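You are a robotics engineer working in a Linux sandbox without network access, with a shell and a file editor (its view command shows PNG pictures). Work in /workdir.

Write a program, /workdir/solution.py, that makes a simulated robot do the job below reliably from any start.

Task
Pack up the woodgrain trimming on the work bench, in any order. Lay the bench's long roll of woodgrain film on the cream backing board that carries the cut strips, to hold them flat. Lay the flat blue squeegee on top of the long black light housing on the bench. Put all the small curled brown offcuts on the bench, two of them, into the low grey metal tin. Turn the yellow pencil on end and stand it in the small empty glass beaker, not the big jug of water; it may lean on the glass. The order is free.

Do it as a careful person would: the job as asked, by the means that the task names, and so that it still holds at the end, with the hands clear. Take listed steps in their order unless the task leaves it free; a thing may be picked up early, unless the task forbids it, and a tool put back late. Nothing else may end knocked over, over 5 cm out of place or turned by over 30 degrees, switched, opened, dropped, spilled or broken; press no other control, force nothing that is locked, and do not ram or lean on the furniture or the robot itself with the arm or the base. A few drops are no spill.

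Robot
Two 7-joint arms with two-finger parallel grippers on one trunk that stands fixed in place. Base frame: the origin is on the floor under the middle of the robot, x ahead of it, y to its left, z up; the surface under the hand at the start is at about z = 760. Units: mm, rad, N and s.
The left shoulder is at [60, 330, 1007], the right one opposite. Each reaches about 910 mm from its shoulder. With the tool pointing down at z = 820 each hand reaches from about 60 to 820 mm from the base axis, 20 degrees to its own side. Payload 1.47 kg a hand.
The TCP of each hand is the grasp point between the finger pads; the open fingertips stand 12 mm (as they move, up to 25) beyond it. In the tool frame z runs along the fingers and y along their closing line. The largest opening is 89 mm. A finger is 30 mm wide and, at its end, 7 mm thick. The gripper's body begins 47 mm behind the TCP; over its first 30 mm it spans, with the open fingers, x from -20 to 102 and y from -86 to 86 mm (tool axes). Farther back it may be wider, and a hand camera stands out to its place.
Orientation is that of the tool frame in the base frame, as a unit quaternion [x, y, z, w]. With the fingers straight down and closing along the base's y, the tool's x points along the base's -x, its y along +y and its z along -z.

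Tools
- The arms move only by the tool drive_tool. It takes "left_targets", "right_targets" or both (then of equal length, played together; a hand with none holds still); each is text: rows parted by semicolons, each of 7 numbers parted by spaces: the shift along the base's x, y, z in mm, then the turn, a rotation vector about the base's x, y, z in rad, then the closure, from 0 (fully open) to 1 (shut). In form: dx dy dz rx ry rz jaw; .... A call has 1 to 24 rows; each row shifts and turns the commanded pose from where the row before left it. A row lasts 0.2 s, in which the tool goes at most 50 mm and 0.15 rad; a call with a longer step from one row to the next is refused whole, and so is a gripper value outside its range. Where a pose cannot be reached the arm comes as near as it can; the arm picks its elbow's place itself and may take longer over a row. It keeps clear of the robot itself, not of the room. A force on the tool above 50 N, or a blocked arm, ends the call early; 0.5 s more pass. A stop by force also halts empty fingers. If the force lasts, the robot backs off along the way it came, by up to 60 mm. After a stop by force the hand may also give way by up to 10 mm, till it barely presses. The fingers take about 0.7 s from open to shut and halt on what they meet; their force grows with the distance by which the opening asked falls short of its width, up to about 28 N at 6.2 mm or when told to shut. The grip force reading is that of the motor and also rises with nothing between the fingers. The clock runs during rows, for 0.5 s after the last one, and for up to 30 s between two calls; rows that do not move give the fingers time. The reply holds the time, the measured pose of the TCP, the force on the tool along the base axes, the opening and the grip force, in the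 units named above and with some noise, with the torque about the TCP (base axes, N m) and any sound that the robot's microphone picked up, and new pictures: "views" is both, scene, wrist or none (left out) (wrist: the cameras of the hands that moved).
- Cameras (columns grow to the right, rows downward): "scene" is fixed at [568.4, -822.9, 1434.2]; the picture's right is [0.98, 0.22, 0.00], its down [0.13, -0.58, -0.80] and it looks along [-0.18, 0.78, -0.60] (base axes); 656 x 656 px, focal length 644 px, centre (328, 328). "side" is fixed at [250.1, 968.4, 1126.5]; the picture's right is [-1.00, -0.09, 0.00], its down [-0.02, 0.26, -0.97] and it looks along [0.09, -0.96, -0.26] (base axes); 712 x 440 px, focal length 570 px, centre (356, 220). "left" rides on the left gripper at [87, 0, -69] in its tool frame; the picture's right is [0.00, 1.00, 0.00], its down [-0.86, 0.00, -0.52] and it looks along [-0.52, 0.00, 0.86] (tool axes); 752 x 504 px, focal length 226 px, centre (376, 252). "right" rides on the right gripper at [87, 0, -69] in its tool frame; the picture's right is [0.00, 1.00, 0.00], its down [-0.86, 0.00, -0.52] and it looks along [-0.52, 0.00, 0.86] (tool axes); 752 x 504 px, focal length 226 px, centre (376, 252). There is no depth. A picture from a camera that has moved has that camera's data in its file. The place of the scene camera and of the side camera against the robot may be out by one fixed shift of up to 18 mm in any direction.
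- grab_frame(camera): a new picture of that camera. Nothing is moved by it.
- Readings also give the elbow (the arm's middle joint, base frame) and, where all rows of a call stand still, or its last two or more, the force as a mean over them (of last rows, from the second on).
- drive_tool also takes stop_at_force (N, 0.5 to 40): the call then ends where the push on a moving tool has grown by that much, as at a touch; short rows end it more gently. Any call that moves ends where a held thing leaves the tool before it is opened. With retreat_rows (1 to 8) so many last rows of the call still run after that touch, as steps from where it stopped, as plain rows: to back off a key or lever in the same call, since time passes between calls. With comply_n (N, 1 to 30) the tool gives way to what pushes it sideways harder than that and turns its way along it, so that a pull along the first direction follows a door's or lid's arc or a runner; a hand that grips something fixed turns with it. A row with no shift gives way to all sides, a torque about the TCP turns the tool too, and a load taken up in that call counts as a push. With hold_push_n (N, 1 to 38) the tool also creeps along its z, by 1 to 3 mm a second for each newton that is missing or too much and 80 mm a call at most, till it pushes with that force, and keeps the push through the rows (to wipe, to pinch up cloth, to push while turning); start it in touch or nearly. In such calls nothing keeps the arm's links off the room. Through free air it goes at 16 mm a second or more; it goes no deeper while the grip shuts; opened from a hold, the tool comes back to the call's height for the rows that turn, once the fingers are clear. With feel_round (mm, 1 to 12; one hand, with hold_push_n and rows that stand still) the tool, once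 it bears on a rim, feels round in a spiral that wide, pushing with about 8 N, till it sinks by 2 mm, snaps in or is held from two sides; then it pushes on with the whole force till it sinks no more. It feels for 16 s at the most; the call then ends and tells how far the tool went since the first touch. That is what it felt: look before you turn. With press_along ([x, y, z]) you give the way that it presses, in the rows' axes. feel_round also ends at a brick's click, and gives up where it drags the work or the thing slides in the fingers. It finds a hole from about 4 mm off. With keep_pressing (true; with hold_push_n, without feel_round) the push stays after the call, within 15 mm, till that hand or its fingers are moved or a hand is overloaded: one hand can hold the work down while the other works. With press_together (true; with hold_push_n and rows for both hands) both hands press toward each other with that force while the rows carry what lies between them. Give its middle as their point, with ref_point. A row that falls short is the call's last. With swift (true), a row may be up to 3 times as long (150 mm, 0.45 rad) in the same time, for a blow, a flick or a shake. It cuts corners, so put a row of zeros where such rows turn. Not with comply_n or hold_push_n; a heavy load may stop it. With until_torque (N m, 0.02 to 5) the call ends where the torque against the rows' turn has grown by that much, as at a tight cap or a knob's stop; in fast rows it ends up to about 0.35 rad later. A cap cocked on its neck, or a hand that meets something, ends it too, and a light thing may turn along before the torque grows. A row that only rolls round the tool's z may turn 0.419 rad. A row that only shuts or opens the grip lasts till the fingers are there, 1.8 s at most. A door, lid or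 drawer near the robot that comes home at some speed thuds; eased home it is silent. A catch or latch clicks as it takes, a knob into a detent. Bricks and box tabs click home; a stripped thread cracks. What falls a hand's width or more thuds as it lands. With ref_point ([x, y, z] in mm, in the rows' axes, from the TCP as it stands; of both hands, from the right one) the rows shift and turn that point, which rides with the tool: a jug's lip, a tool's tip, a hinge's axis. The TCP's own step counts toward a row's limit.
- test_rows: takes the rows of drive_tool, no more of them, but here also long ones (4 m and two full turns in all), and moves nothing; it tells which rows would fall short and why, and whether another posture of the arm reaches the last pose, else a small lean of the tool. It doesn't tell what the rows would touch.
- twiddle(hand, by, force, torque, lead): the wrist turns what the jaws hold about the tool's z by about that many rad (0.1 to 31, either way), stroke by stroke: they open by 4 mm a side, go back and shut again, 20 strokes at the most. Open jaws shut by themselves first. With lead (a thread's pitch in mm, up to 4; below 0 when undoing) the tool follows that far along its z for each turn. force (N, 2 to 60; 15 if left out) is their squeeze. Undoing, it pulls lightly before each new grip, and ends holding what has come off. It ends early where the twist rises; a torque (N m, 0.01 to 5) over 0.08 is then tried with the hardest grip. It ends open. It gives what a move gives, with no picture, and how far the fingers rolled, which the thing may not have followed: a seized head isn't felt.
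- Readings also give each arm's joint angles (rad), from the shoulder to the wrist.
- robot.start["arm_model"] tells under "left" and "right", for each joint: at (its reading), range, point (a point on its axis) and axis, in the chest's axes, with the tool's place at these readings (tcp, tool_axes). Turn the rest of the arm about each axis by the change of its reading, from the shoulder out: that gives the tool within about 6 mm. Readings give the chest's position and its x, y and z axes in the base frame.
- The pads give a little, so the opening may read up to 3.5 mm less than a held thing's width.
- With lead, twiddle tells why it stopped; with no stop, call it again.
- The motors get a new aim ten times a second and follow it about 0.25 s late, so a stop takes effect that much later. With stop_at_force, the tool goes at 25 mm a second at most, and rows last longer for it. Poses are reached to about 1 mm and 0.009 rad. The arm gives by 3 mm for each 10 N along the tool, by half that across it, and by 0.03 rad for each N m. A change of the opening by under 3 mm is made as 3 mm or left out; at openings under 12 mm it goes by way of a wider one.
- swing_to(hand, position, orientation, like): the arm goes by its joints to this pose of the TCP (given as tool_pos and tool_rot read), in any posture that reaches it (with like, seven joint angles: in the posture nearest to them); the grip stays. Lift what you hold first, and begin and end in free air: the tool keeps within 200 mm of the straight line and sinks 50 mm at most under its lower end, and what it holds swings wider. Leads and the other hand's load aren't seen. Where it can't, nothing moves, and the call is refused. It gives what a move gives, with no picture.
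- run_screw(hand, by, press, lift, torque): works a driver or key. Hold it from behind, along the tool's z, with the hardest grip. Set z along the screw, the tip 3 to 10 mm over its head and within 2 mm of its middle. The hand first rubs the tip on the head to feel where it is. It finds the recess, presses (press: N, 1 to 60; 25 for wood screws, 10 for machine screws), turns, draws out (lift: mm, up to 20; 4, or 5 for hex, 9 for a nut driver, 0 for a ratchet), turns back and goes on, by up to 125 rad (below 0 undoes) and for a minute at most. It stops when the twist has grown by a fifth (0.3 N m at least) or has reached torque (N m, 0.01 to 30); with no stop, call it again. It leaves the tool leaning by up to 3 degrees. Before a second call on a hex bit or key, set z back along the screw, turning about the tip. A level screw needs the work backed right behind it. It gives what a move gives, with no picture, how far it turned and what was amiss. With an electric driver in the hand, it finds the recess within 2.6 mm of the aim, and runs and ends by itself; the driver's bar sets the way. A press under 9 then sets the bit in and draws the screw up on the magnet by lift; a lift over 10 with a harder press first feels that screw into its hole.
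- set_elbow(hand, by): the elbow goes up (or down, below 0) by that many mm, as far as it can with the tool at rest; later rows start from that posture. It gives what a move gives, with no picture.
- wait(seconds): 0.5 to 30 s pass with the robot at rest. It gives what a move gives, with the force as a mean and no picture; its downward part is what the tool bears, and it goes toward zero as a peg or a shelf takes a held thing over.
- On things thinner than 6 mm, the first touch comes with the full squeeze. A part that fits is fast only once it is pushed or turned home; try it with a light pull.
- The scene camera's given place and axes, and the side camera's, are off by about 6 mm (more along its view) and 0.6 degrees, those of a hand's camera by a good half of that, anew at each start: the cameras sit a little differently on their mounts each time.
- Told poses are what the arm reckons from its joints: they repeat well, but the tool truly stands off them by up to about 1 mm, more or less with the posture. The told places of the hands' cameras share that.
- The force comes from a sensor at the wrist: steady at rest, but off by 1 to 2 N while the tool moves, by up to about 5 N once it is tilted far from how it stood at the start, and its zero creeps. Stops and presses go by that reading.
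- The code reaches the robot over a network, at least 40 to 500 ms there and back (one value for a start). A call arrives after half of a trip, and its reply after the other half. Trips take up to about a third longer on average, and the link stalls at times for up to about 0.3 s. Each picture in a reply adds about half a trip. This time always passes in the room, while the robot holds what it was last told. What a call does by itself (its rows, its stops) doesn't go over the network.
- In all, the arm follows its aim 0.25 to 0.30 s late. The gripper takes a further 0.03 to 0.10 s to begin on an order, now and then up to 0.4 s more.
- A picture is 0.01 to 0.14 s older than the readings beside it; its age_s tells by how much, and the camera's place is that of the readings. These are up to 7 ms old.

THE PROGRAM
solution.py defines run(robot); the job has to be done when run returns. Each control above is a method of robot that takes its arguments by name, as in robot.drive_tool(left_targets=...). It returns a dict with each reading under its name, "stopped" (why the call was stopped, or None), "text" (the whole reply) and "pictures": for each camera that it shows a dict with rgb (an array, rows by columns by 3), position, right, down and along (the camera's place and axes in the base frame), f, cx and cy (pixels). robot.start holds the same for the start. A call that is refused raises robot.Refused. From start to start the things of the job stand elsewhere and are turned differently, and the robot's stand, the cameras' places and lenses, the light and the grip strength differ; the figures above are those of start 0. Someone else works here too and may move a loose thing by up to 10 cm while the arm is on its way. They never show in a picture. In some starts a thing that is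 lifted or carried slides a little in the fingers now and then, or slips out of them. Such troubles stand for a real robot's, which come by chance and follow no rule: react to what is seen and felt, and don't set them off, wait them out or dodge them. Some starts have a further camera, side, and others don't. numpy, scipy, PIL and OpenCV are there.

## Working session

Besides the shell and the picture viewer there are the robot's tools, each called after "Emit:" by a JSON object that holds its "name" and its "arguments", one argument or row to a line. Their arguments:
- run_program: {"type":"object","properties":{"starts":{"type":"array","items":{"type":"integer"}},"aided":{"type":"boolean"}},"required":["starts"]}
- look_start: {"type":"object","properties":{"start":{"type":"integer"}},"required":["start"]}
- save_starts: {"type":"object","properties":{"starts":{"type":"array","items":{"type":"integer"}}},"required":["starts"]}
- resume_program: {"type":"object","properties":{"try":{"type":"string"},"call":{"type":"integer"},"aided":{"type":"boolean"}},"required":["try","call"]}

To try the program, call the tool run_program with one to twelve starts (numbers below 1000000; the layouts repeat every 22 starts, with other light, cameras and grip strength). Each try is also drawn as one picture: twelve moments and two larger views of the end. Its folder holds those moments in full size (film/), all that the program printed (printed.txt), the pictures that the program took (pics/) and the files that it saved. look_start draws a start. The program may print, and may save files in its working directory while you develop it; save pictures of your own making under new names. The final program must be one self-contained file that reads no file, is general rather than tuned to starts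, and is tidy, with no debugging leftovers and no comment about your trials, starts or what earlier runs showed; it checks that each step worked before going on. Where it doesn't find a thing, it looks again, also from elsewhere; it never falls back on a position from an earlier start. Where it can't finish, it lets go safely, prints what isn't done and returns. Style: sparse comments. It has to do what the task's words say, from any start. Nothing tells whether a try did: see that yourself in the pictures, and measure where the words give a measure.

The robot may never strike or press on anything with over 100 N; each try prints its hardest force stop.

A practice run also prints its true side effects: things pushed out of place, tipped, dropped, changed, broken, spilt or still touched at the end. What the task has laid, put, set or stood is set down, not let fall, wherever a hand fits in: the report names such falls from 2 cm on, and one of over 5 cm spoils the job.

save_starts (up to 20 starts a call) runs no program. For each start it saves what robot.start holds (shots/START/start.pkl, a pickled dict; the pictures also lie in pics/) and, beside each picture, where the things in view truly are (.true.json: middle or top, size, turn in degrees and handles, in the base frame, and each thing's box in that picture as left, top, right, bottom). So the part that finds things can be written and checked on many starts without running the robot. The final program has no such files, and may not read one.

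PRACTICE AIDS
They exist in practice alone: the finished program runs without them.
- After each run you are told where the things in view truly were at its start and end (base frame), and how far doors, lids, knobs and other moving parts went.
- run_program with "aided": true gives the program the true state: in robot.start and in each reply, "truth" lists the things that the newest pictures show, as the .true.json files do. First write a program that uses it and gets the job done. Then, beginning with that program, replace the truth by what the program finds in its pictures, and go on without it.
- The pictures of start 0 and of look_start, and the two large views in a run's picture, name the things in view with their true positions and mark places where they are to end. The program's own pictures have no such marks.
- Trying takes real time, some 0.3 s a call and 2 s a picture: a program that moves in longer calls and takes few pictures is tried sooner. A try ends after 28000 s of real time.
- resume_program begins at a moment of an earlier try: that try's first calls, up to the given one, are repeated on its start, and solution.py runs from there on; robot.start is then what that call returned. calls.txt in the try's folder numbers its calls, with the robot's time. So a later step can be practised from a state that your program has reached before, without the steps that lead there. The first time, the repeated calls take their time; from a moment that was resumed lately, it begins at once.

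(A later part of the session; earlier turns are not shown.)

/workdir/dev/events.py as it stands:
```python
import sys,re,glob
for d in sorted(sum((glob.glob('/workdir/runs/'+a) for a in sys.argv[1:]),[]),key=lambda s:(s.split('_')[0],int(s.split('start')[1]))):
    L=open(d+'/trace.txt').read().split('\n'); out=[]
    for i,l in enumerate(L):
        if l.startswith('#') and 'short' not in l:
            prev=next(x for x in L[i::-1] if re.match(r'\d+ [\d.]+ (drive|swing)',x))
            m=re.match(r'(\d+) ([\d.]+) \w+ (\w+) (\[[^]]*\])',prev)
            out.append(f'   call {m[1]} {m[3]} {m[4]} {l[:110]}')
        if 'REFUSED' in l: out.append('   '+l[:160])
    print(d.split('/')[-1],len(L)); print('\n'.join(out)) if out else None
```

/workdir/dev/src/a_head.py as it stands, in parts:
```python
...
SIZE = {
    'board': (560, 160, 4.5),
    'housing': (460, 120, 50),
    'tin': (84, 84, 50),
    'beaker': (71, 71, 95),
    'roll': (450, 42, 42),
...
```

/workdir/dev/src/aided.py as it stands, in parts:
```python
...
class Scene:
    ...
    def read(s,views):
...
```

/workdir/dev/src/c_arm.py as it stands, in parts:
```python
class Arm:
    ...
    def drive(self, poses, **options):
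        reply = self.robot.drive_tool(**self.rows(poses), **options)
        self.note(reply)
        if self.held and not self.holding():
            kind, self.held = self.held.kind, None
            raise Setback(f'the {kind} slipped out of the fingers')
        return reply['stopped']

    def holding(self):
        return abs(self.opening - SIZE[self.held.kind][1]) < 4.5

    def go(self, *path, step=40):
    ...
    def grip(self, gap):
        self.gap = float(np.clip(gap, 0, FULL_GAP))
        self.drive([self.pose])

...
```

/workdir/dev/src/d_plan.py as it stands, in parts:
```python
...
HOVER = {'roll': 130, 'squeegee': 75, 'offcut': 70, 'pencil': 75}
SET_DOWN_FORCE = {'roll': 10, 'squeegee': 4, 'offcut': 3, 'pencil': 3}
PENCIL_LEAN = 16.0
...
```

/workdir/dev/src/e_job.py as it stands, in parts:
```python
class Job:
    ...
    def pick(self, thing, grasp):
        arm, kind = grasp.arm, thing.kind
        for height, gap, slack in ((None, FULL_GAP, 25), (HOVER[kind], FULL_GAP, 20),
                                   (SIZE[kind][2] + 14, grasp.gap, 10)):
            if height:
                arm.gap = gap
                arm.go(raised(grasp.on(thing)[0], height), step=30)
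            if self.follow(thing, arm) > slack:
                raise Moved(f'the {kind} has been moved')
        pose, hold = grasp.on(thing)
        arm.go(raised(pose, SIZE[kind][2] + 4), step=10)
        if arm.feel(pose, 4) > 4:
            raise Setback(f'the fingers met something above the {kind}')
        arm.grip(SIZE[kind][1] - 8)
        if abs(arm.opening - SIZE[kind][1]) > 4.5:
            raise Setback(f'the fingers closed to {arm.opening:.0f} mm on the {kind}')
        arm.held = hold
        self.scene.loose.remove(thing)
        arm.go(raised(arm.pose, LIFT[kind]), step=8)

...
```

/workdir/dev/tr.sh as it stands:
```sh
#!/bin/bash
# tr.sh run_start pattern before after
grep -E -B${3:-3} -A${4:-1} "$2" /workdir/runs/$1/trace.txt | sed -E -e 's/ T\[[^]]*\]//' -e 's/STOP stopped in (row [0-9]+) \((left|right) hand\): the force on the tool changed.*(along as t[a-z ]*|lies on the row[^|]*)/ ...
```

Emit:
{"name": "run_program", "arguments": {
  "starts": [0,1,4,6,7,9,10,11,12,14],
  "aided": true
}}

```text
start 0: the program ran to its end; ended at 253 s after 174 calls; force stops 0; side effects: none; picture: runs/009_start0/film.png
truly, at the start (base frame, mm): roll of teak film middle [403.0, 154.0, 794.0], turned 85.0 degrees; waxed backing board middle [550.0, 70.0, 762.0], turned -90.0 degrees; felt-edged squeegee middle [280.0, 374.0, 768.0], turned -171.0 degrees; bare light housing middle [724.0, 70.0, 785.0], turned -90.0 degrees; curled offcut middle [248.0, 73.0, 768.0], turned 134.0 degrees; scrap tin middle [509.0, -279.0, 785.0], turned -126.0 degrees; curled offcut middle [246.0, -62.0, 768.0], turned -127.0 degrees; pencil middle [290.0, 0.0, 764.0], turned -90.0 degrees; lab beaker middle [252.0, -331.0, 807.0], turned 50.0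 degrees; narrow woodgrain strip middle [487.0, 70.0, 764.0], turned -90.0 degrees; short woodgrain strip middle [518.0, 207.0, 764.0], turned -90.0 degrees; long woodgrain strip middle [552.0, 70.0, 764.0], turned -90.0 degrees; short woodgrain strip middle [518.0, -67.0, 764.0], turned -90.0 degrees; wide woodgrain strip middle [598.0, 70.0, 764.0], turned -90.0 degrees
truly, at the end (base frame, mm): roll of teak film middle [543.0, 69.0, 799.0], turned 90.0 degrees; waxed backing board middle [550.0, 70.0, 762.0], turned -90.0 degrees; felt-edged squeegee middle [724.0, 70.0, 817.0], turned 0.0 degrees; bare light housing middle [724.0, 70.0, 785.0], turned -90.0 degrees; curled offcut middle [509.0, -272.0, 772.0], turned 98.0 degrees; scrap tin middle [509.0, -279.0, 785.0], turned -126.0 degrees; curled offcut middle [511.0, -293.0, 772.0], turned -82.0 degrees; pencil middle [247.0, -347.0, 839.0], turned -109.0 degrees; lab beaker middle [252.0, -331.0, 807.0], turned 50.0 degrees; measuring jug middle [550.0, -525.0, 832.0], turned -90.0 degrees; kitchen scale middle [590.0, -770.0, 769.0], turned -90.0 degrees
truly, parts that move: conditioner pump slides from 0 (shut) to 13 (open) mm: -0 at the start, -0 to -0 on the way, -0 at the end
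short squeegee 5.6
short roll 5.3
the offcut has been moved
short offcut 1.3
short offcut 16.6
short pencil 0.9

start 1: the program ran to its end; ended at 290 s after 160 calls; force stops 0; side effects: none; picture: runs/009_start1/film.png
truly, at the start (base frame, mm): roll of teak film middle [414.0, 120.0, 794.0], turned -90.0 degrees; waxed backing board middle [550.0, 70.0, 762.0], turned -90.0 degrees; felt-edged squeegee middle [274.0, 351.0, 768.0], turned 81.0 degrees; bare light housing middle [791.0, 30.0, 785.0], turned 109.0 degrees; curled offcut middle [340.0, 118.0, 768.0], turned 92.0 degrees; scrap tin middle [273.0, -270.0, 785.0], turned 11.0 degrees; curled offcut middle [264.0, 145.0, 768.0], turned -71.0 degrees; pencil middle [322.0, -7.0, 764.0], turned -124.0 degrees; lab beaker middle [408.0, -281.0, 807.0], turned -103.0 degrees; short woodgrain strip middle [518.0, 207.0, 764.0], turned -90.0 degrees; narrow woodgrain strip middle [487.0, 70.0, 764.0], turned -90.0 degrees; short woodgrain strip middle [518.0, -67.0, 764.0], turned -90.0 degrees; long woodgrain strip middle [552.0, 70.0, 764.0], turned -90.0 degrees; wide woodgrain strip middle [598.0, 70.0, 764.0], turned -90.0 degrees; yellow duster middle [575.0, 476.0, 761.0], its own corners [[469.0, 576.0, 761.0], [471.0, 382.0, 762.0], [668.0, 383.0, 764.0], [667.0, 577.0, 762.0]], 100% lying open
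truly, at the end (base frame, mm): roll of teak film middle [548.0, 69.0, 800.0], turned -90.0 degrees; waxed backing board middle [550.0, 70.0, 762.0], turned -90.0 degrees; felt-edged squeegee middle [792.0, 30.0, 817.0], turned 19.0 degrees; bare light housing middle [791.0, 30.0, 785.0], turned 109.0 degrees; curled offcut middle [273.0, -271.0, 772.0], turned 80.0 degrees; scrap tin middle [273.0, -270.0, 785.0], turned 11.0 degrees; curled offcut middle [277.0, -251.0, 772.0], turned -99.0 degrees; pencil middle [405.0, -301.0, 839.0], turned -109.0 degrees; lab beaker middle [408.0, -281.0, 807.0], turned -103.0 degrees; measuring jug middle [550.0, -525.0, 832.0], turned -90.0 degrees; kitchen scale tare button middle [504.0, -825.0, 779.0], slid to -0.0 (shut 0.0, open 2.0); kitchen scale middle [590.0, -770.0, 769.0], turned -90.0 degrees
truly, parts that move: kitchen scale tare button slides from 0 (shut) to 2 (open) mm: -0 at the start, -0 to -0 on the way, -0 at the end
the squeegee has been moved
short squeegee 3.2
short roll 5.1
short offcut 0.4
short offcut 16.6
short pencil 1.2

start 4: the program ran to its end; ended at 242 s after 159 calls; force stops 0; side effects: none; picture: runs/009_start4/film.png
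truly, at the start (base frame, mm): roll of teak film middle [464.0, 120.0, 794.0], turned -90.0 degrees; waxed backing board middle [600.0, 70.0, 762.0], turned -90.0 degrees; felt-edged squeegee middle [373.0, 331.0, 768.0], turned -67.0 degrees; bare light housing middle [812.0, 58.0, 785.0], turned 95.0 degrees; curled offcut middle [396.0, 204.0, 768.0], turned 86.0 degrees; scrap tin middle [290.0, -111.0, 785.0], turned -175.0 degrees; curled offcut middle [406.0, 21.0, 768.0], turned 169.0 degrees; pencil middle [279.0, 139.0, 764.0], turned -100.0 degrees; lab beaker middle [303.0, -272.0, 807.0], turned -41.0 degrees; short woodgrain strip middle [568.0, -67.0, 764.0], turned -90.0 degrees; narrow woodgrain strip middle [537.0, 70.0, 764.0], turned -90.0 degrees; long woodgrain strip middle [602.0, 70.0, 764.0], turned -90.0 degrees; short woodgrain strip middle [568.0, 207.0, 764.0], turned -90.0 degrees
truly, at the end (base frame, mm): roll of teak film middle [598.0, 69.0, 800.0], turned -90.0 degrees; waxed backing board middle [600.0, 70.0, 762.0], turned -90.0 degrees; felt-edged squeegee middle [811.0, 57.0, 817.0], turned 5.0 degrees; bare light housing middle [812.0, 58.0, 785.0], turned 95.0 degrees; curled offcut middle [290.0, -110.0, 772.0], turned 89.0 degrees; scrap tin middle [290.0, -111.0, 785.0], turned -175.0 degrees; curled offcut middle [296.0, -125.0, 782.0], turned -170.0 degrees; pencil middle [301.0, -290.0, 838.0], turned -103.0 degrees; lab beaker middle [303.0, -272.0, 807.0], turned -41.0 degrees; measuring jug middle [600.0, -525.0, 832.0], turned -90.0 degrees
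short squeegee 2.4
short roll 4.6
short offcut -0.4
short offcut 18.0
the pencil has been moved
short pencil 0.6

start 6: the program ran to its end; ended at 228 s after 150 calls; force stops 0; side effects: none; picture: runs/009_start6/film.png
truly, at the start (base frame, mm): roll of teak film middle [464.0, 170.0, 794.0], turned -90.0 degrees; waxed backing board middle [600.0, 120.0, 762.0], turned -90.0 degrees; felt-edged squeegee middle [320.0, 318.0, 768.0], turned 11.0 degrees; bare light housing middle [774.0, 120.0, 785.0], turned -90.0 degrees; curled offcut middle [407.0, 373.0, 768.0], turned -72.0 degrees; scrap tin middle [418.0, -127.0, 785.0], turned 128.0 degrees; curled offcut middle [322.0, 217.0, 768.0], turned -180.0 degrees; pencil middle [358.0, 163.0, 764.0], turned -96.0 degrees; lab beaker middle [400.0, -265.0, 807.0], turned 50.0 degrees; short woodgrain strip middle [568.0, 257.0, 764.0], turned -90.0 degrees; short woodgrain strip middle [568.0, -17.0, 764.0], turned -90.0 degrees; narrow woodgrain strip middle [537.0, 120.0, 764.0], turned -90.0 degrees; long woodgrain strip middle [602.0, 120.0, 764.0], turned -90.0 degrees
truly, at the end (base frame, mm): roll of teak film middle [598.0, 120.0, 800.0], turned -90.0 degrees; waxed backing board middle [600.0, 120.0, 762.0], turned -90.0 degrees; felt-edged squeegee middle [775.0, 81.0, 817.0], turned 32.0 degrees; bare light housing middle [774.0, 120.0, 785.0], turned -90.0 degrees; curled offcut middle [418.0, -128.0, 772.0], turned -82.0 degrees; scrap tin middle [418.0, -127.0, 785.0], turned 128.0 degrees; curled offcut middle [417.0, -104.0, 780.0], turned 153.0 degrees; pencil middle [399.0, -281.0, 839.0], turned -93.0 degrees; lab beaker middle [400.0, -265.0, 807.0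], turned 50.0 degrees; measuring jug middle [600.0, -475.0, 832.0], turned -90.0 degrees
short squeegee 4.0
short roll 4.2
short offcut 0.4
short offcut 16.5
short pencil 1.4

start 7: the program ran to its end; ended at 226 s after 149 calls; force stops 0; side effects: none; picture: runs/009_start7/film.png
truly, at the start (base frame, mm): roll of teak film middle [414.0, 120.0, 794.0], turned -90.0 degrees; waxed backing board middle [550.0, 70.0, 762.0], turned -90.0 degrees; felt-edged squeegee middle [250.0, 351.0, 768.0], turned -110.0 degrees; bare light housing middle [842.0, 28.0, 785.0], turned 84.0 degrees; curled offcut middle [333.0, 419.0, 768.0], turned -130.0 degrees; scrap tin middle [255.0, -148.0, 785.0], turned 70.0 degrees; curled offcut middle [274.0, 188.0, 768.0], turned 111.0 degrees; pencil middle [273.0, 36.0, 764.0], turned 38.0 degrees; lab beaker middle [436.0, -299.0, 807.0], turned 120.0 degrees; short woodgrain strip middle [518.0, -67.0, 764.0], turned -90.0 degrees; narrow woodgrain strip middle [487.0, 70.0, 764.0], turned -90.0 degrees; long woodgrain strip middle [552.0, 70.0, 764.0], turned -90.0 degrees; short woodgrain strip middle [518.0, 207.0, 764.0], turned -90.0 degrees; wide woodgrain strip middle [598.0, 70.0, 764.0], turned -90.0 degrees
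truly, at the end (base frame, mm): roll of teak film middle [559.0, 69.0, 799.0], turned -90.0 degrees; waxed backing board middle [550.0, 70.0, 762.0], turned -90.0 degrees; felt-edged squeegee middle [842.0, 28.0, 817.0], turned -21.0 degrees; bare light housing middle [842.0, 28.0, 785.0], turned 84.0 degrees; curled offcut middle [256.0, -148.0, 772.0], turned -159.0 degrees; scrap tin middle [255.0, -148.0, 785.0], turned 70.0 degrees; curled offcut middle [234.0, -167.0, 780.0], turned 151.0 degrees; pencil middle [436.0, -314.0, 837.0], turned 92.0 degrees; lab beaker middle [436.0, -299.0, 807.0], turned 120.0 degrees; measuring jug middle [550.0, -525.0, 832.0], turned -90.0 degrees; kitchen scale middle [590.0, -770.0, 769.0], turned -90.0 degrees
short squeegee 2.5
short roll 5.1
short offcut 1.6
short offcut 16.1
short pencil 1.3

start 9: the program ran to its end; ended at 218 s after 149 calls; force stops 0; side effects: none; picture: runs/009_start9/film.png
truly, at the start (base frame, mm): roll of teak film middle [414.0, 120.0, 794.0], turned -90.0 degrees; waxed backing board middle [550.0, 70.0, 762.0], turned -90.0 degrees; felt-edged squeegee middle [318.0, 311.0, 768.0], turned -80.0 degrees; bare light housing middle [776.0, 25.0, 785.0], turned 71.0 degrees; curled offcut middle [364.0, 441.0, 768.0], turned 54.0 degrees; scrap tin middle [277.0, -241.0, 785.0], turned 21.0 degrees; curled offcut middle [360.0, 199.0, 768.0], turned -151.0 degrees; pencil middle [266.0, -1.0, 764.0], turned 45.0 degrees; lab beaker middle [298.0, -366.0, 807.0], turned 130.0 degrees; short woodgrain strip middle [518.0, -67.0, 764.0], turned -90.0 degrees; narrow woodgrain strip middle [487.0, 70.0, 764.0], turned -90.0 degrees; long woodgrain strip middle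 [552.0, 70.0, 764.0], turned -90.0 degrees; short woodgrain strip middle [518.0, 207.0, 764.0], turned -90.0 degrees; wide woodgrain strip middle [598.0, 70.0, 764.0], turned -90.0 degrees
truly, at the end (base frame, mm): roll of teak film middle [559.0, 69.0, 799.0], turned -90.0 degrees; waxed backing board middle [550.0, 70.0, 762.0], turned -90.0 degrees; felt-edged squeegee middle [776.0, 25.0, 817.0], turned -19.0 degrees; bare light housing middle [776.0, 25.0, 785.0], turned 71.0 degrees; curled offcut middle [276.0, -241.0, 772.0], turned 21.0 degrees; scrap tin middle [277.0, -241.0, 785.0], turned 21.0 degrees; curled offcut middle [300.0, -233.0, 772.0], turned 21.0 degrees; pencil middle [292.0, -381.0, 837.0], turned 73.0 degrees; lab beaker middle [298.0, -366.0, 807.0], turned 130.0 degrees; measuring jug middle [550.0, -525.0, 832.0], turned -90.0 degrees; kitchen scale tare button middle [504.0, -825.0, 779.0], slid to -0.0 (shut 0.0, open 2.0); kitchen scale middle [590.0, -770.0, 769.0], turned -90.0 degrees
truly, parts that move: middle bench drawer slides from 0 (shut) to 320 (open) mm: 0 at the start, 0 to 0 on the way, 0 at the end; left bench drawer slides from 0 (shut) to 320 (open) mm: 0 at the start, 0 to 0 on the way, 0 at the end; kitchen scale tare button slides from 0 (shut) to 2 (open) mm: -0 at the start, -0 to -0 on the way, -0 at the end
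short squeegee 3.3
short roll 5.2
short offcut 1.1
short offcut 17.6
short pencil -0.3

start 10: the program ran to its end; ended at 294 s after 188 calls; force stops 0; side effects: none; picture: runs/009_start10/film.png
truly, at the start (base frame, mm): roll of teak film middle [414.0, 170.0, 794.0], turned -90.0 degrees; waxed backing board middle [550.0, 120.0, 762.0], turned -90.0 degrees; felt-edged squeegee middle [257.0, 371.0, 768.0], turned 31.0 degrees; bare light housing middle [759.0, 110.0, 785.0], turned -96.0 degrees; curled offcut middle [329.0, 93.0, 768.0], turned -42.0 degrees; scrap tin middle [391.0, -245.0, 785.0], turned 145.0 degrees; curled offcut middle [333.0, 240.0, 768.0], turned -19.0 degrees; pencil middle [247.0, 3.0, 764.0], turned 94.0 degrees; lab beaker middle [248.0, -232.0, 807.0], turned 179.0 degrees; short woodgrain strip middle [518.0, 257.0, 764.0], turned -90.0 degrees; short woodgrain strip middle [518.0, -17.0, 764.0], turned -90.0 degrees; narrow woodgrain strip middle [487.0, 120.0, 764.0], turned -90.0 degrees; long woodgrain strip middle [552.0, 120.0, 764.0], turned -90.0 degrees; wide woodgrain strip middle [598.0, 120.0, 764.0], turned -90.0 degrees
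truly, at the end (base frame, mm): roll of teak film middle [548.0, 119.0, 800.0], turned -90.0 degrees; waxed backing board middle [550.0, 120.0, 762.0], turned -90.0 degrees; felt-edged squeegee middle [760.0, 110.0, 817.0], turned 174.0 degrees; bare light housing middle [759.0, 110.0, 785.0], turned -96.0 degrees; curled offcut middle [392.0, -245.0, 772.0], turned 44.0 degrees; scrap tin middle [391.0, -245.0, 785.0], turned 145.0 degrees; curled offcut middle [367.0, -248.0, 772.0], turned -173.0 degrees; pencil middle [238.0, -246.0, 837.0], turned 61.0 degrees; lab beaker middle [248.0, -232.0, 807.0], turned 179.0 degrees; kitchen scale tare button middle [504.0, -775.0, 779.0], slid to -0.0 (shut 0.0, open 2.0); measuring jug middle [550.0, -475.0, 832.0], turned -90.0 degrees; kitchen scale middle [590.0, -720.0, 769.0], turned -90.0 degrees; yellow duster middle [575.0, 526.0, 761.0], its own corners [[469.0, 626.0, 761.0], [471.0, 432.0, 762.0], [668.0, 433.0, 764.0], [667.0, 627.0, 762.0]], 100% lying open
truly, parts that move: kitchen scale tare button slides from 0 (shut) to 2 (open) mm: -0 at the start, -0 to -0 on the way, -0 at the end
short squeegee 7.8
short roll 4.8
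the offcut slipped out of the fingers
short offcut 2.2
short offcut 15.5
short pencil 0.1

start 11: the program ran to its end; ended at 264 s after 159 calls; force stops 0; side effects: none; picture: runs/009_start11/film.png
truly, at the start (base frame, mm): roll of teak film middle [414.0, 120.0, 794.0], turned -90.0 degrees; waxed backing board middle [550.0, 70.0, 762.0], turned -90.0 degrees; felt-edged squeegee middle [277.0, 528.0, 768.0], turned -92.0 degrees; bare light housing middle [724.0, 70.0, 785.0], turned -90.0 degrees; curled offcut middle [261.0, 206.0, 768.0], turned 84.0 degrees; scrap tin middle [433.0, -294.0, 785.0], turned -98.0 degrees; curled offcut middle [267.0, 113.0, 768.0], turned 60.0 degrees; pencil middle [335.0, -2.0, 764.0], turned -69.0 degrees; lab beaker middle [246.0, -208.0, 807.0], turned -91.0 degrees; short woodgrain strip middle [518.0, -67.0, 764.0], turned -90.0 degrees; narrow woodgrain strip middle [487.0, 70.0, 764.0], turned -90.0 degrees; short woodgrain strip middle [518.0, 207.0, 764.0], turned -90.0 degrees; long woodgrain strip middle [552.0, 70.0, 764.0], turned -90.0 degrees; wide woodgrain strip middle [598.0, 70.0, 764.0], turned -90.0 degrees
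truly, at the end (base frame, mm): roll of teak film middle [547.0, 69.0, 800.0], turned -90.0 degrees; waxed backing board middle [550.0, 70.0, 762.0], turned -90.0 degrees; felt-edged squeegee middle [724.0, 108.0, 817.0], turned -90.0 degrees; bare light housing middle [724.0, 70.0, 785.0], turned -90.0 degrees; curled offcut middle [433.0, -291.0, 772.0], turned 95.0 degrees; scrap tin middle [433.0, -294.0, 785.0], turned -98.0 degrees; curled offcut middle [435.0, -312.0, 772.0], turned 93.0 degrees; pencil middle [239.0, -226.0, 839.0], turned -120.0 degrees; lab beaker middle [246.0, -208.0, 807.0], turned -91.0 degrees; measuring jug middle [550.0, -525.0, 832.0], turned -90.0 degrees; kitchen scale tare button middle [504.0, -825.0, 779.0], slid to -0.0 (shut 0.0, open 2.0); kitchen scale middle [590.0, -770.0, 769.0], turned -90.0 degrees
truly, parts that move: kitchen scale tare button slides from 0 (shut) to 2 (open) mm: -0 at the start, -0 to -0 on the way, -0 at the end
short squeegee 1.7
short roll 4.9
the offcut has been moved
short offcut 1.1
short offcut 16.8
short pencil -0.2

start 12: the program ran to its end; ended at 243 s after 163 calls; force stops 0; side effects: none; picture: runs/009_start12/film.png
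truly, at the start (base frame, mm): roll of teak film middle [409.0, 233.0, 794.0], turned 94.0 degrees; waxed backing board middle [550.0, 70.0, 762.0], turned -90.0 degrees; felt-edged squeegee middle [293.0, 402.0, 768.0], turned -171.0 degrees; bare light housing middle [790.0, 57.0, 785.0], turned -102.0 degrees; curled offcut middle [244.0, 315.0, 768.0], turned 50.0 degrees; scrap tin middle [238.0, -107.0, 785.0], turned -14.0 degrees; curled offcut middle [335.0, -40.0, 768.0], turned 167.0 degrees; pencil middle [316.0, 115.0, 764.0], turned -80.0 degrees; lab beaker middle [274.0, -214.0, 807.0], turned -90.0 degrees; short woodgrain strip middle [518.0, -67.0, 764.0], turned -90.0 degrees; narrow woodgrain strip middle [487.0, 70.0, 764.0], turned -90.0 degrees; long woodgrain strip middle [552.0, 70.0, 764.0], turned -90.0 degrees; wide woodgrain strip middle [598.0, 70.0, 764.0], turned -90.0 degrees; short woodgrain strip middle [518.0, 207.0, 764.0], turned -90.0 degrees
truly, at the end (base frame, mm): roll of teak film middle [542.0, 69.0, 799.0], turned 90.0 degrees; waxed backing board middle [550.0, 70.0, 762.0], turned -90.0 degrees; felt-edged squeegee middle [798.0, 96.0, 817.0], turned -12.0 degrees; bare light housing middle [790.0, 57.0, 785.0], turned -102.0 degrees; curled offcut middle [238.0, -108.0, 772.0], turned 82.0 degrees; scrap tin middle [238.0, -107.0, 785.0], turned -14.0 degrees; curled offcut middle [234.0, -93.0, 782.0], turned 180.0 degrees; pencil middle [270.0, -232.0, 839.0], turned -114.0 degrees; lab beaker middle [274.0, -214.0, 807.0], turned -90.0 degrees; measuring jug middle [550.0, -525.0, 832.0], turned -90.0 degrees; kitchen scale tare button middle [504.0, -825.0, 779.0], slid to -0.0 (shut 0.0, open 2.0); kitchen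 scale middle [590.0, -770.0, 769.0], turned -90.0 degrees
truly, parts that move: kitchen scale tare button slides from 0 (shut) to 2 (open) mm: -0 at the start, -0 to -0 on the way, -0 at the end
short squeegee 1.9
short roll 4.9
short offcut 0.2
short offcut 17.4
short pencil -0.0

start 14: the program ran to its end; ended at 328 s after 210 calls; force stops 0; side effects: none; picture: runs/009_start14/film.png
truly, at the start (base frame, mm): roll of teak film middle [414.0, 120.0, 794.0], turned -90.0 degrees; waxed backing board middle [550.0, 70.0, 762.0], turned -90.0 degrees; felt-edged squeegee middle [349.0, 507.0, 768.0], turned 20.0 degrees; bare light housing middle [766.0, 49.0, 785.0], turned 109.0 degrees; curled offcut middle [341.0, 300.0, 768.0], turned 34.0 degrees; scrap tin middle [419.0, -216.0, 785.0], turned 176.0 degrees; curled offcut middle [254.0, 186.0, 768.0], turned -9.0 degrees; pencil middle [319.0, 99.0, 764.0], turned -111.0 degrees; lab beaker middle [278.0, -294.0, 807.0], turned -131.0 degrees; short woodgrain strip middle [518.0, -67.0, 764.0], turned -90.0 degrees; narrow woodgrain strip middle [487.0, 70.0, 764.0], turned -90.0 degrees; short woodgrain strip middle [518.0, 207.0, 764.0], turned -90.0 degrees; long woodgrain strip middle [552.0, 70.0, 764.0], turned -90.0 degrees; wide woodgrain strip middle [598.0, 70.0, 764.0], turned -90.0 degrees
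truly, at the end (base frame, mm): roll of teak film middle [548.0, 70.0, 800.0], turned -90.0 degrees; waxed backing board middle [550.0, 70.0, 762.0], turned -90.0 degrees; felt-edged squeegee middle [755.0, 89.0, 817.0], turned 18.0 degrees; bare light housing middle [766.0, 49.0, 785.0], turned 109.0 degrees; curled offcut middle [424.0, -214.0, 772.0], turned 33.0 degrees; scrap tin middle [419.0, -216.0, 785.0], turned 176.0 degrees; curled offcut middle [408.0, -234.0, 780.0], turned 173.0 degrees; pencil middle [272.0, -312.0, 839.0], turned -109.0 degrees; lab beaker middle [278.0, -294.0, 807.0], turned -131.0 degrees; measuring jug middle [550.0, -525.0, 832.0], turned -90.0 degrees; kitchen scale tare button middle [504.0, -825.0, 779.0], slid to -0.0 (shut 0.0, open 2.0); kitchen scale middle [590.0, -770.0, 769.0], turned -90.0 degrees
truly, parts that move: kitchen scale tare button slides from 0 (shut) to 2 (open) mm: -0 at the start, -0 to -0 on the way, -0 at the end
short squeegee 6.1
short roll 3.9
short offcut 0.4
the offcut slipped out of the fingers
short offcut 17.2
the pencil slipped out of the fingers
short pencil -1.0
```

```bash
cd /workdir/dev && python3 events.py '008*' '009*'; for r in 0 1 4 11; do W=190 ./tr.sh 009_start$r "has been moved" 5 0 | grep -v test_rows| sed -E 's/ F\[[^]]*\]//'; echo; done; for r in 10 14; do W=220 ./tr.sh 009_start$r "slipped" 2 3 | grep -v test_rows| sed -E 's/ F\[[^]]*\]//'; done
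```

```text
008_start2 157
008_start17 159
009_start0 182
   call 86 right [248.8, 72.4, 818.0] # the offcut has been moved
009_start1 168
   call 21 right [274.3, 349.6, 815.2] # the squeegee has been moved
009_start4 167
   call 117 right [268.4, 83.8, 810.5] # the pencil has been moved
009_start6 157
009_start7 156
009_start9 156
009_start10 196
   call 88 left [361.7, -81.3, 839.5] # the offcut slipped out of the fingers
009_start11 167
   call 71 right [260.4, 205.7, 817.8] # the offcut has been moved
009_start12 170
009_start14 219
   call 101 right [372.7, -102.2, 847.4] # the offcut slipped out of the fingers
   call 155 right [299.4, 44.6, 812.9] # the pencil slipped out of the fingers
83 125.3 grab_frame right pic20
84 127.6 drv right [247.8, 72.9, 856.5] h44 t-0 o88.8
85 127.6 grab_frame right pic21
86 129.5 drv right [248.8, 72.4, 818] h44 t-0 o44.6 | offcut [275, 122, 768] y135.0 t0 rel[54, -17, 50]
87 129.5 grab_frame right pic22
# the offcut has been moved

18 41.9 grab_frame right pic8
19 45.1 drv right [274.3, 348.7, 859] h81 t35 o88.9
20 45.1 grab_frame right pic9
21 47.0 drv right [274.3, 349.6, 815.2] h81 t35 o88.9 | squeegee [303, 402, 768] y72.0 t0 rel[19, 20, 71]
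22 47.0 grab_frame right pic10 | squeegee [320, 431, 768] y72.0 t0
# the squeegee has been moved

114 173.2 grab_frame right pic32
115 175.4 drv right [269.9, 84.1, 864] h80 t32 o88.8
116 175.4 grab_frame right pic33
117 177.3 drv right [268.4, 83.8, 810.5] h80 t32 o34.4 | pencil [305, 88, 764] y-98.0 t0 rel[-16, 35, 45]
118 177.3 grab_frame right pic34
# the pencil has been moved

68 116.0 grab_frame right pic20
69 118.9 drv right [261.1, 206.3, 856.6] h-6 t0 o88.8
70 118.9 grab_frame right pic21
71 120.8 drv right [260.4, 205.7, 817.8] h-6 t0 o43.5 | offcut [303, 146, 768] y83.0 t0 rel[49, 55, 50]
72 120.8 grab_frame right pic22 | offcut [305, 143, 768] y82.0 t0 rel[51, 57, 50]
# the offcut has been moved

88 135.3 drv left [361.7, -81.3, 839.5] h-124 t-0 o8.5 STOP stopped in row 8 (left hand): the held thing left the tool; the commanded pose is now the measured one | offcut [362, -22, 768] y50.0 t84 rel[-
# the offcut slipped out of the fingers
89 136.9 drv left [360.9, -81.4, 840] h-124 t0 o18.5 | offcut [358, -26, 768] y50.0 t66 rel[-44, 33, 72]
90 138.3 drv left [361.9, -81.7, 879.9] h-124 t0 o18.5
91 139.8 drv left [362.4, -81, 1019.5] h-124 t0 o18.5
101 151.2 drv right [372.7, -102.2, 847.4] h78 t1 o8.0 STOP stopped in row 14 (right hand): the held thing left the tool; the commanded pose is now the measured one | offcut [372, -106, 873] y164.0 t109 r
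# the offcut slipped out of the fingers
102 152.7 drv right [372.7, -102.2, 847.4] h78 t0 o18.0 heard: thud | offcut [257, -59, 768] y148.0 t148
103 154.0 drv right [373.3, -102.4, 887.1] h78 t0 o18.0
104 155.5 drv right [372.3, -102.2, 1020.1] h78 t1 o18.0
--
155 229.5 drv right [299.4, 44.6, 812.9] h69 t31 o0.0 STOP stopped in row 1 (right hand): the held thing left the tool; the commanded pose is now the measured one
# the pencil slipped out of the fingers
156 230.6 drv right [299.2, 44.6, 812.9] h69 t32 o10.0
157 231.9 drv right [299.2, 44.4, 852.5] h69 t31 o10.0
158 233.7 drv right [299.4, 43.9, 1020.6] h69 t32 o10.0
```

```bash
cd /workdir/runs && for d in 009_start14 009_start10 007_start13 007_start15 007_start8 007_start19 007_start3 007_start5 007_start2; do echo "== $d"; grep -B4 "slipped" $d/trace.txt | grep drive_tool | sed -E -e 's/ T\[[^]]*\]//' -e 's/ q\[[^]]*\]//' -e 's/STOP stopped in (row [0-9]+)[^|]*/STOP \1 /' -e 's/drive_tool //' -e 's/\.0([],])/\1/g' | cut -c1-200; done
```

```text
== 009_start14
98 146.2 right [253.6, 186.1, 786.9] h81 t-0 o16.4 F[0, -0.1, 0.2]
99 147.8 right [253, 185.8, 815.1] h81 t-0 o16.4 F[0.2, 0, 0.1] | offcut [253, 186, 797] y-10.0 t0 rel[0, 0, 18]
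101 151.2 right [372.7, -102.2, 847.4] h78 t1 o8.0 F[0, -0.1, 0.5] STOP row 14 | offcut [372, -106, 873] y164.0 t109 rel[-4, 0, -26]
152 227.3 right [299.1, 47.1, 789.3] h69 t32 o7.6 F[-0.4, -0.1, 1.9]
153 228.7 right [298.4, 47.3, 811.1] h69 t32 o4.4 F[-0.2, 0.5, 0.6] | pencil [318, 97, 767] y-112.0 t8 rel[22, 1, 66]
155 229.5 right [299.4, 44.6, 812.9] h69 t31 o0.0 F[-0.5, -0.1, 0.7] STOP row 1 
== 009_start10
85 131.2 left [328.6, 92.6, 786.5] h-132 t-0 o16.4 F[0, -0.1, -0.1]
86 132.9 left [329.2, 92.3, 814.9] h-132 t-0 o16.4 F[-0.3, -0.1, -0.2] | offcut [330, 93, 797] y-42.0 t1 rel[-1, 0, 18]
88 135.3 left [361.7, -81.3, 839.5] h-124 t-0 o8.5 F[0, -0.3, -0.5] STOP row 8 | offcut [362, -22, 768] y50.0 t84 rel[-49, 33, 72]
== 007_start13
== 007_start15
53 90.9 left [438.6, 445.9, 814.5] h-61 t35 o70.0 F[0.3, -0.1, -0.5] | squeegee [440, 444, 798] y119.0 t0 rel[-8, 0, 15]
56 94.7 left [649.5, 340.9, 838.2] h-43 t35 o62.4 F[0, -0.1, -0.4] STOP row 11 | squeegee [628, 360, 772] y135.0 t3 rel[-61, 1, 38]
72 111.8 left [626, 360.5, 838.3] h-45 t35 o70.0 F[0.1, -0.2, -0.5] | squeegee [628, 359, 822] y135.0 t3 rel[-7, 0, 15]
73 113.9 left [703.9, 265.1, 850.5] h-35 t35 o61.2 F[-0.2, 0, 0.2] STOP row 6 | roll [599, 58, 799] y-93.0 t0 | squeegee [674, 308, 773] y144.0 t1 rel[-85, -17, 36]
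== 007_start8
63 114.1 left [304.4, 545.1, 814.8] h-93 t35 o70.0 F[0, 0.5, -0.3] | squeegee [304, 543, 798] y87.0 t1 rel[-8, 0, 15]
66 120.7 left [740.6, 143.7, 860.7] h-32 t35 o61.2 F[-0.1, 0.9, -0.1] STOP row 24 | roll [633, 68, 784] y-90.0 t79 | squeegee [720, 175, 771] y133.0 t3 rel[-79, -16, 54]
== 007_start19
== 007_start3
102 188.6 right [258.5, 109, 815] h36 t-0 o16.4 F[0.2, 0, -0.2] | offcut [258, 109, 796] y126.0 t0 rel[0, 0, 19]
105 192.6 right [346.2, -172, 838.2] h12 t-0 o9.8 F[0.1, 0.2, -0.4] STOP row 13 | offcut [341, -174, 866] y-78.0 t131 rel[-6, 1, -28]
== 007_start5
== 007_start2
```

```bash
cd /workdir/dev/src && python3 - <<'E'
e=open('e_job.py').read()
e=e.replace("""        arm.grip(SIZE[kind][1] - 8)
        if abs(arm.opening - SIZE[kind][1]) > 4.5:
""","""        arm.grip(SIZE[kind][1] - SQUEEZE[kind])
        if not arm.grips(kind):
""")
open('e_job.py','w').write(e)
c=open('c_arm.py').read()
c=c.replace("if self.held and not self.holding():","if self.held and not self.grips(self.held.kind):")
c=c.replace("""    def holding(self):
        return abs(self.opening - SIZE[self.held.kind][1]) < 4.5
""","""    def grips(self, kind):
        return self.opening > self.gap + 1 and abs(self.opening - SIZE[kind][1]) < 4.5
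""")
open('c_arm.py','w').write(c)
d=open('d_plan.py').read()
d=d.replace("SET_DOWN_FORCE =","SQUEEZE = {'roll': 8, 'squeegee': 8, 'offcut': 3, 'pencil': 8}\nSET_DOWN_FORCE =")
open('d_plan.py','w').write(d)
E
cat a_head.py c_arm.py d_plan.py e_job.py aided.py hooks.py > ../../solution.py
```

```text
(no output)
```

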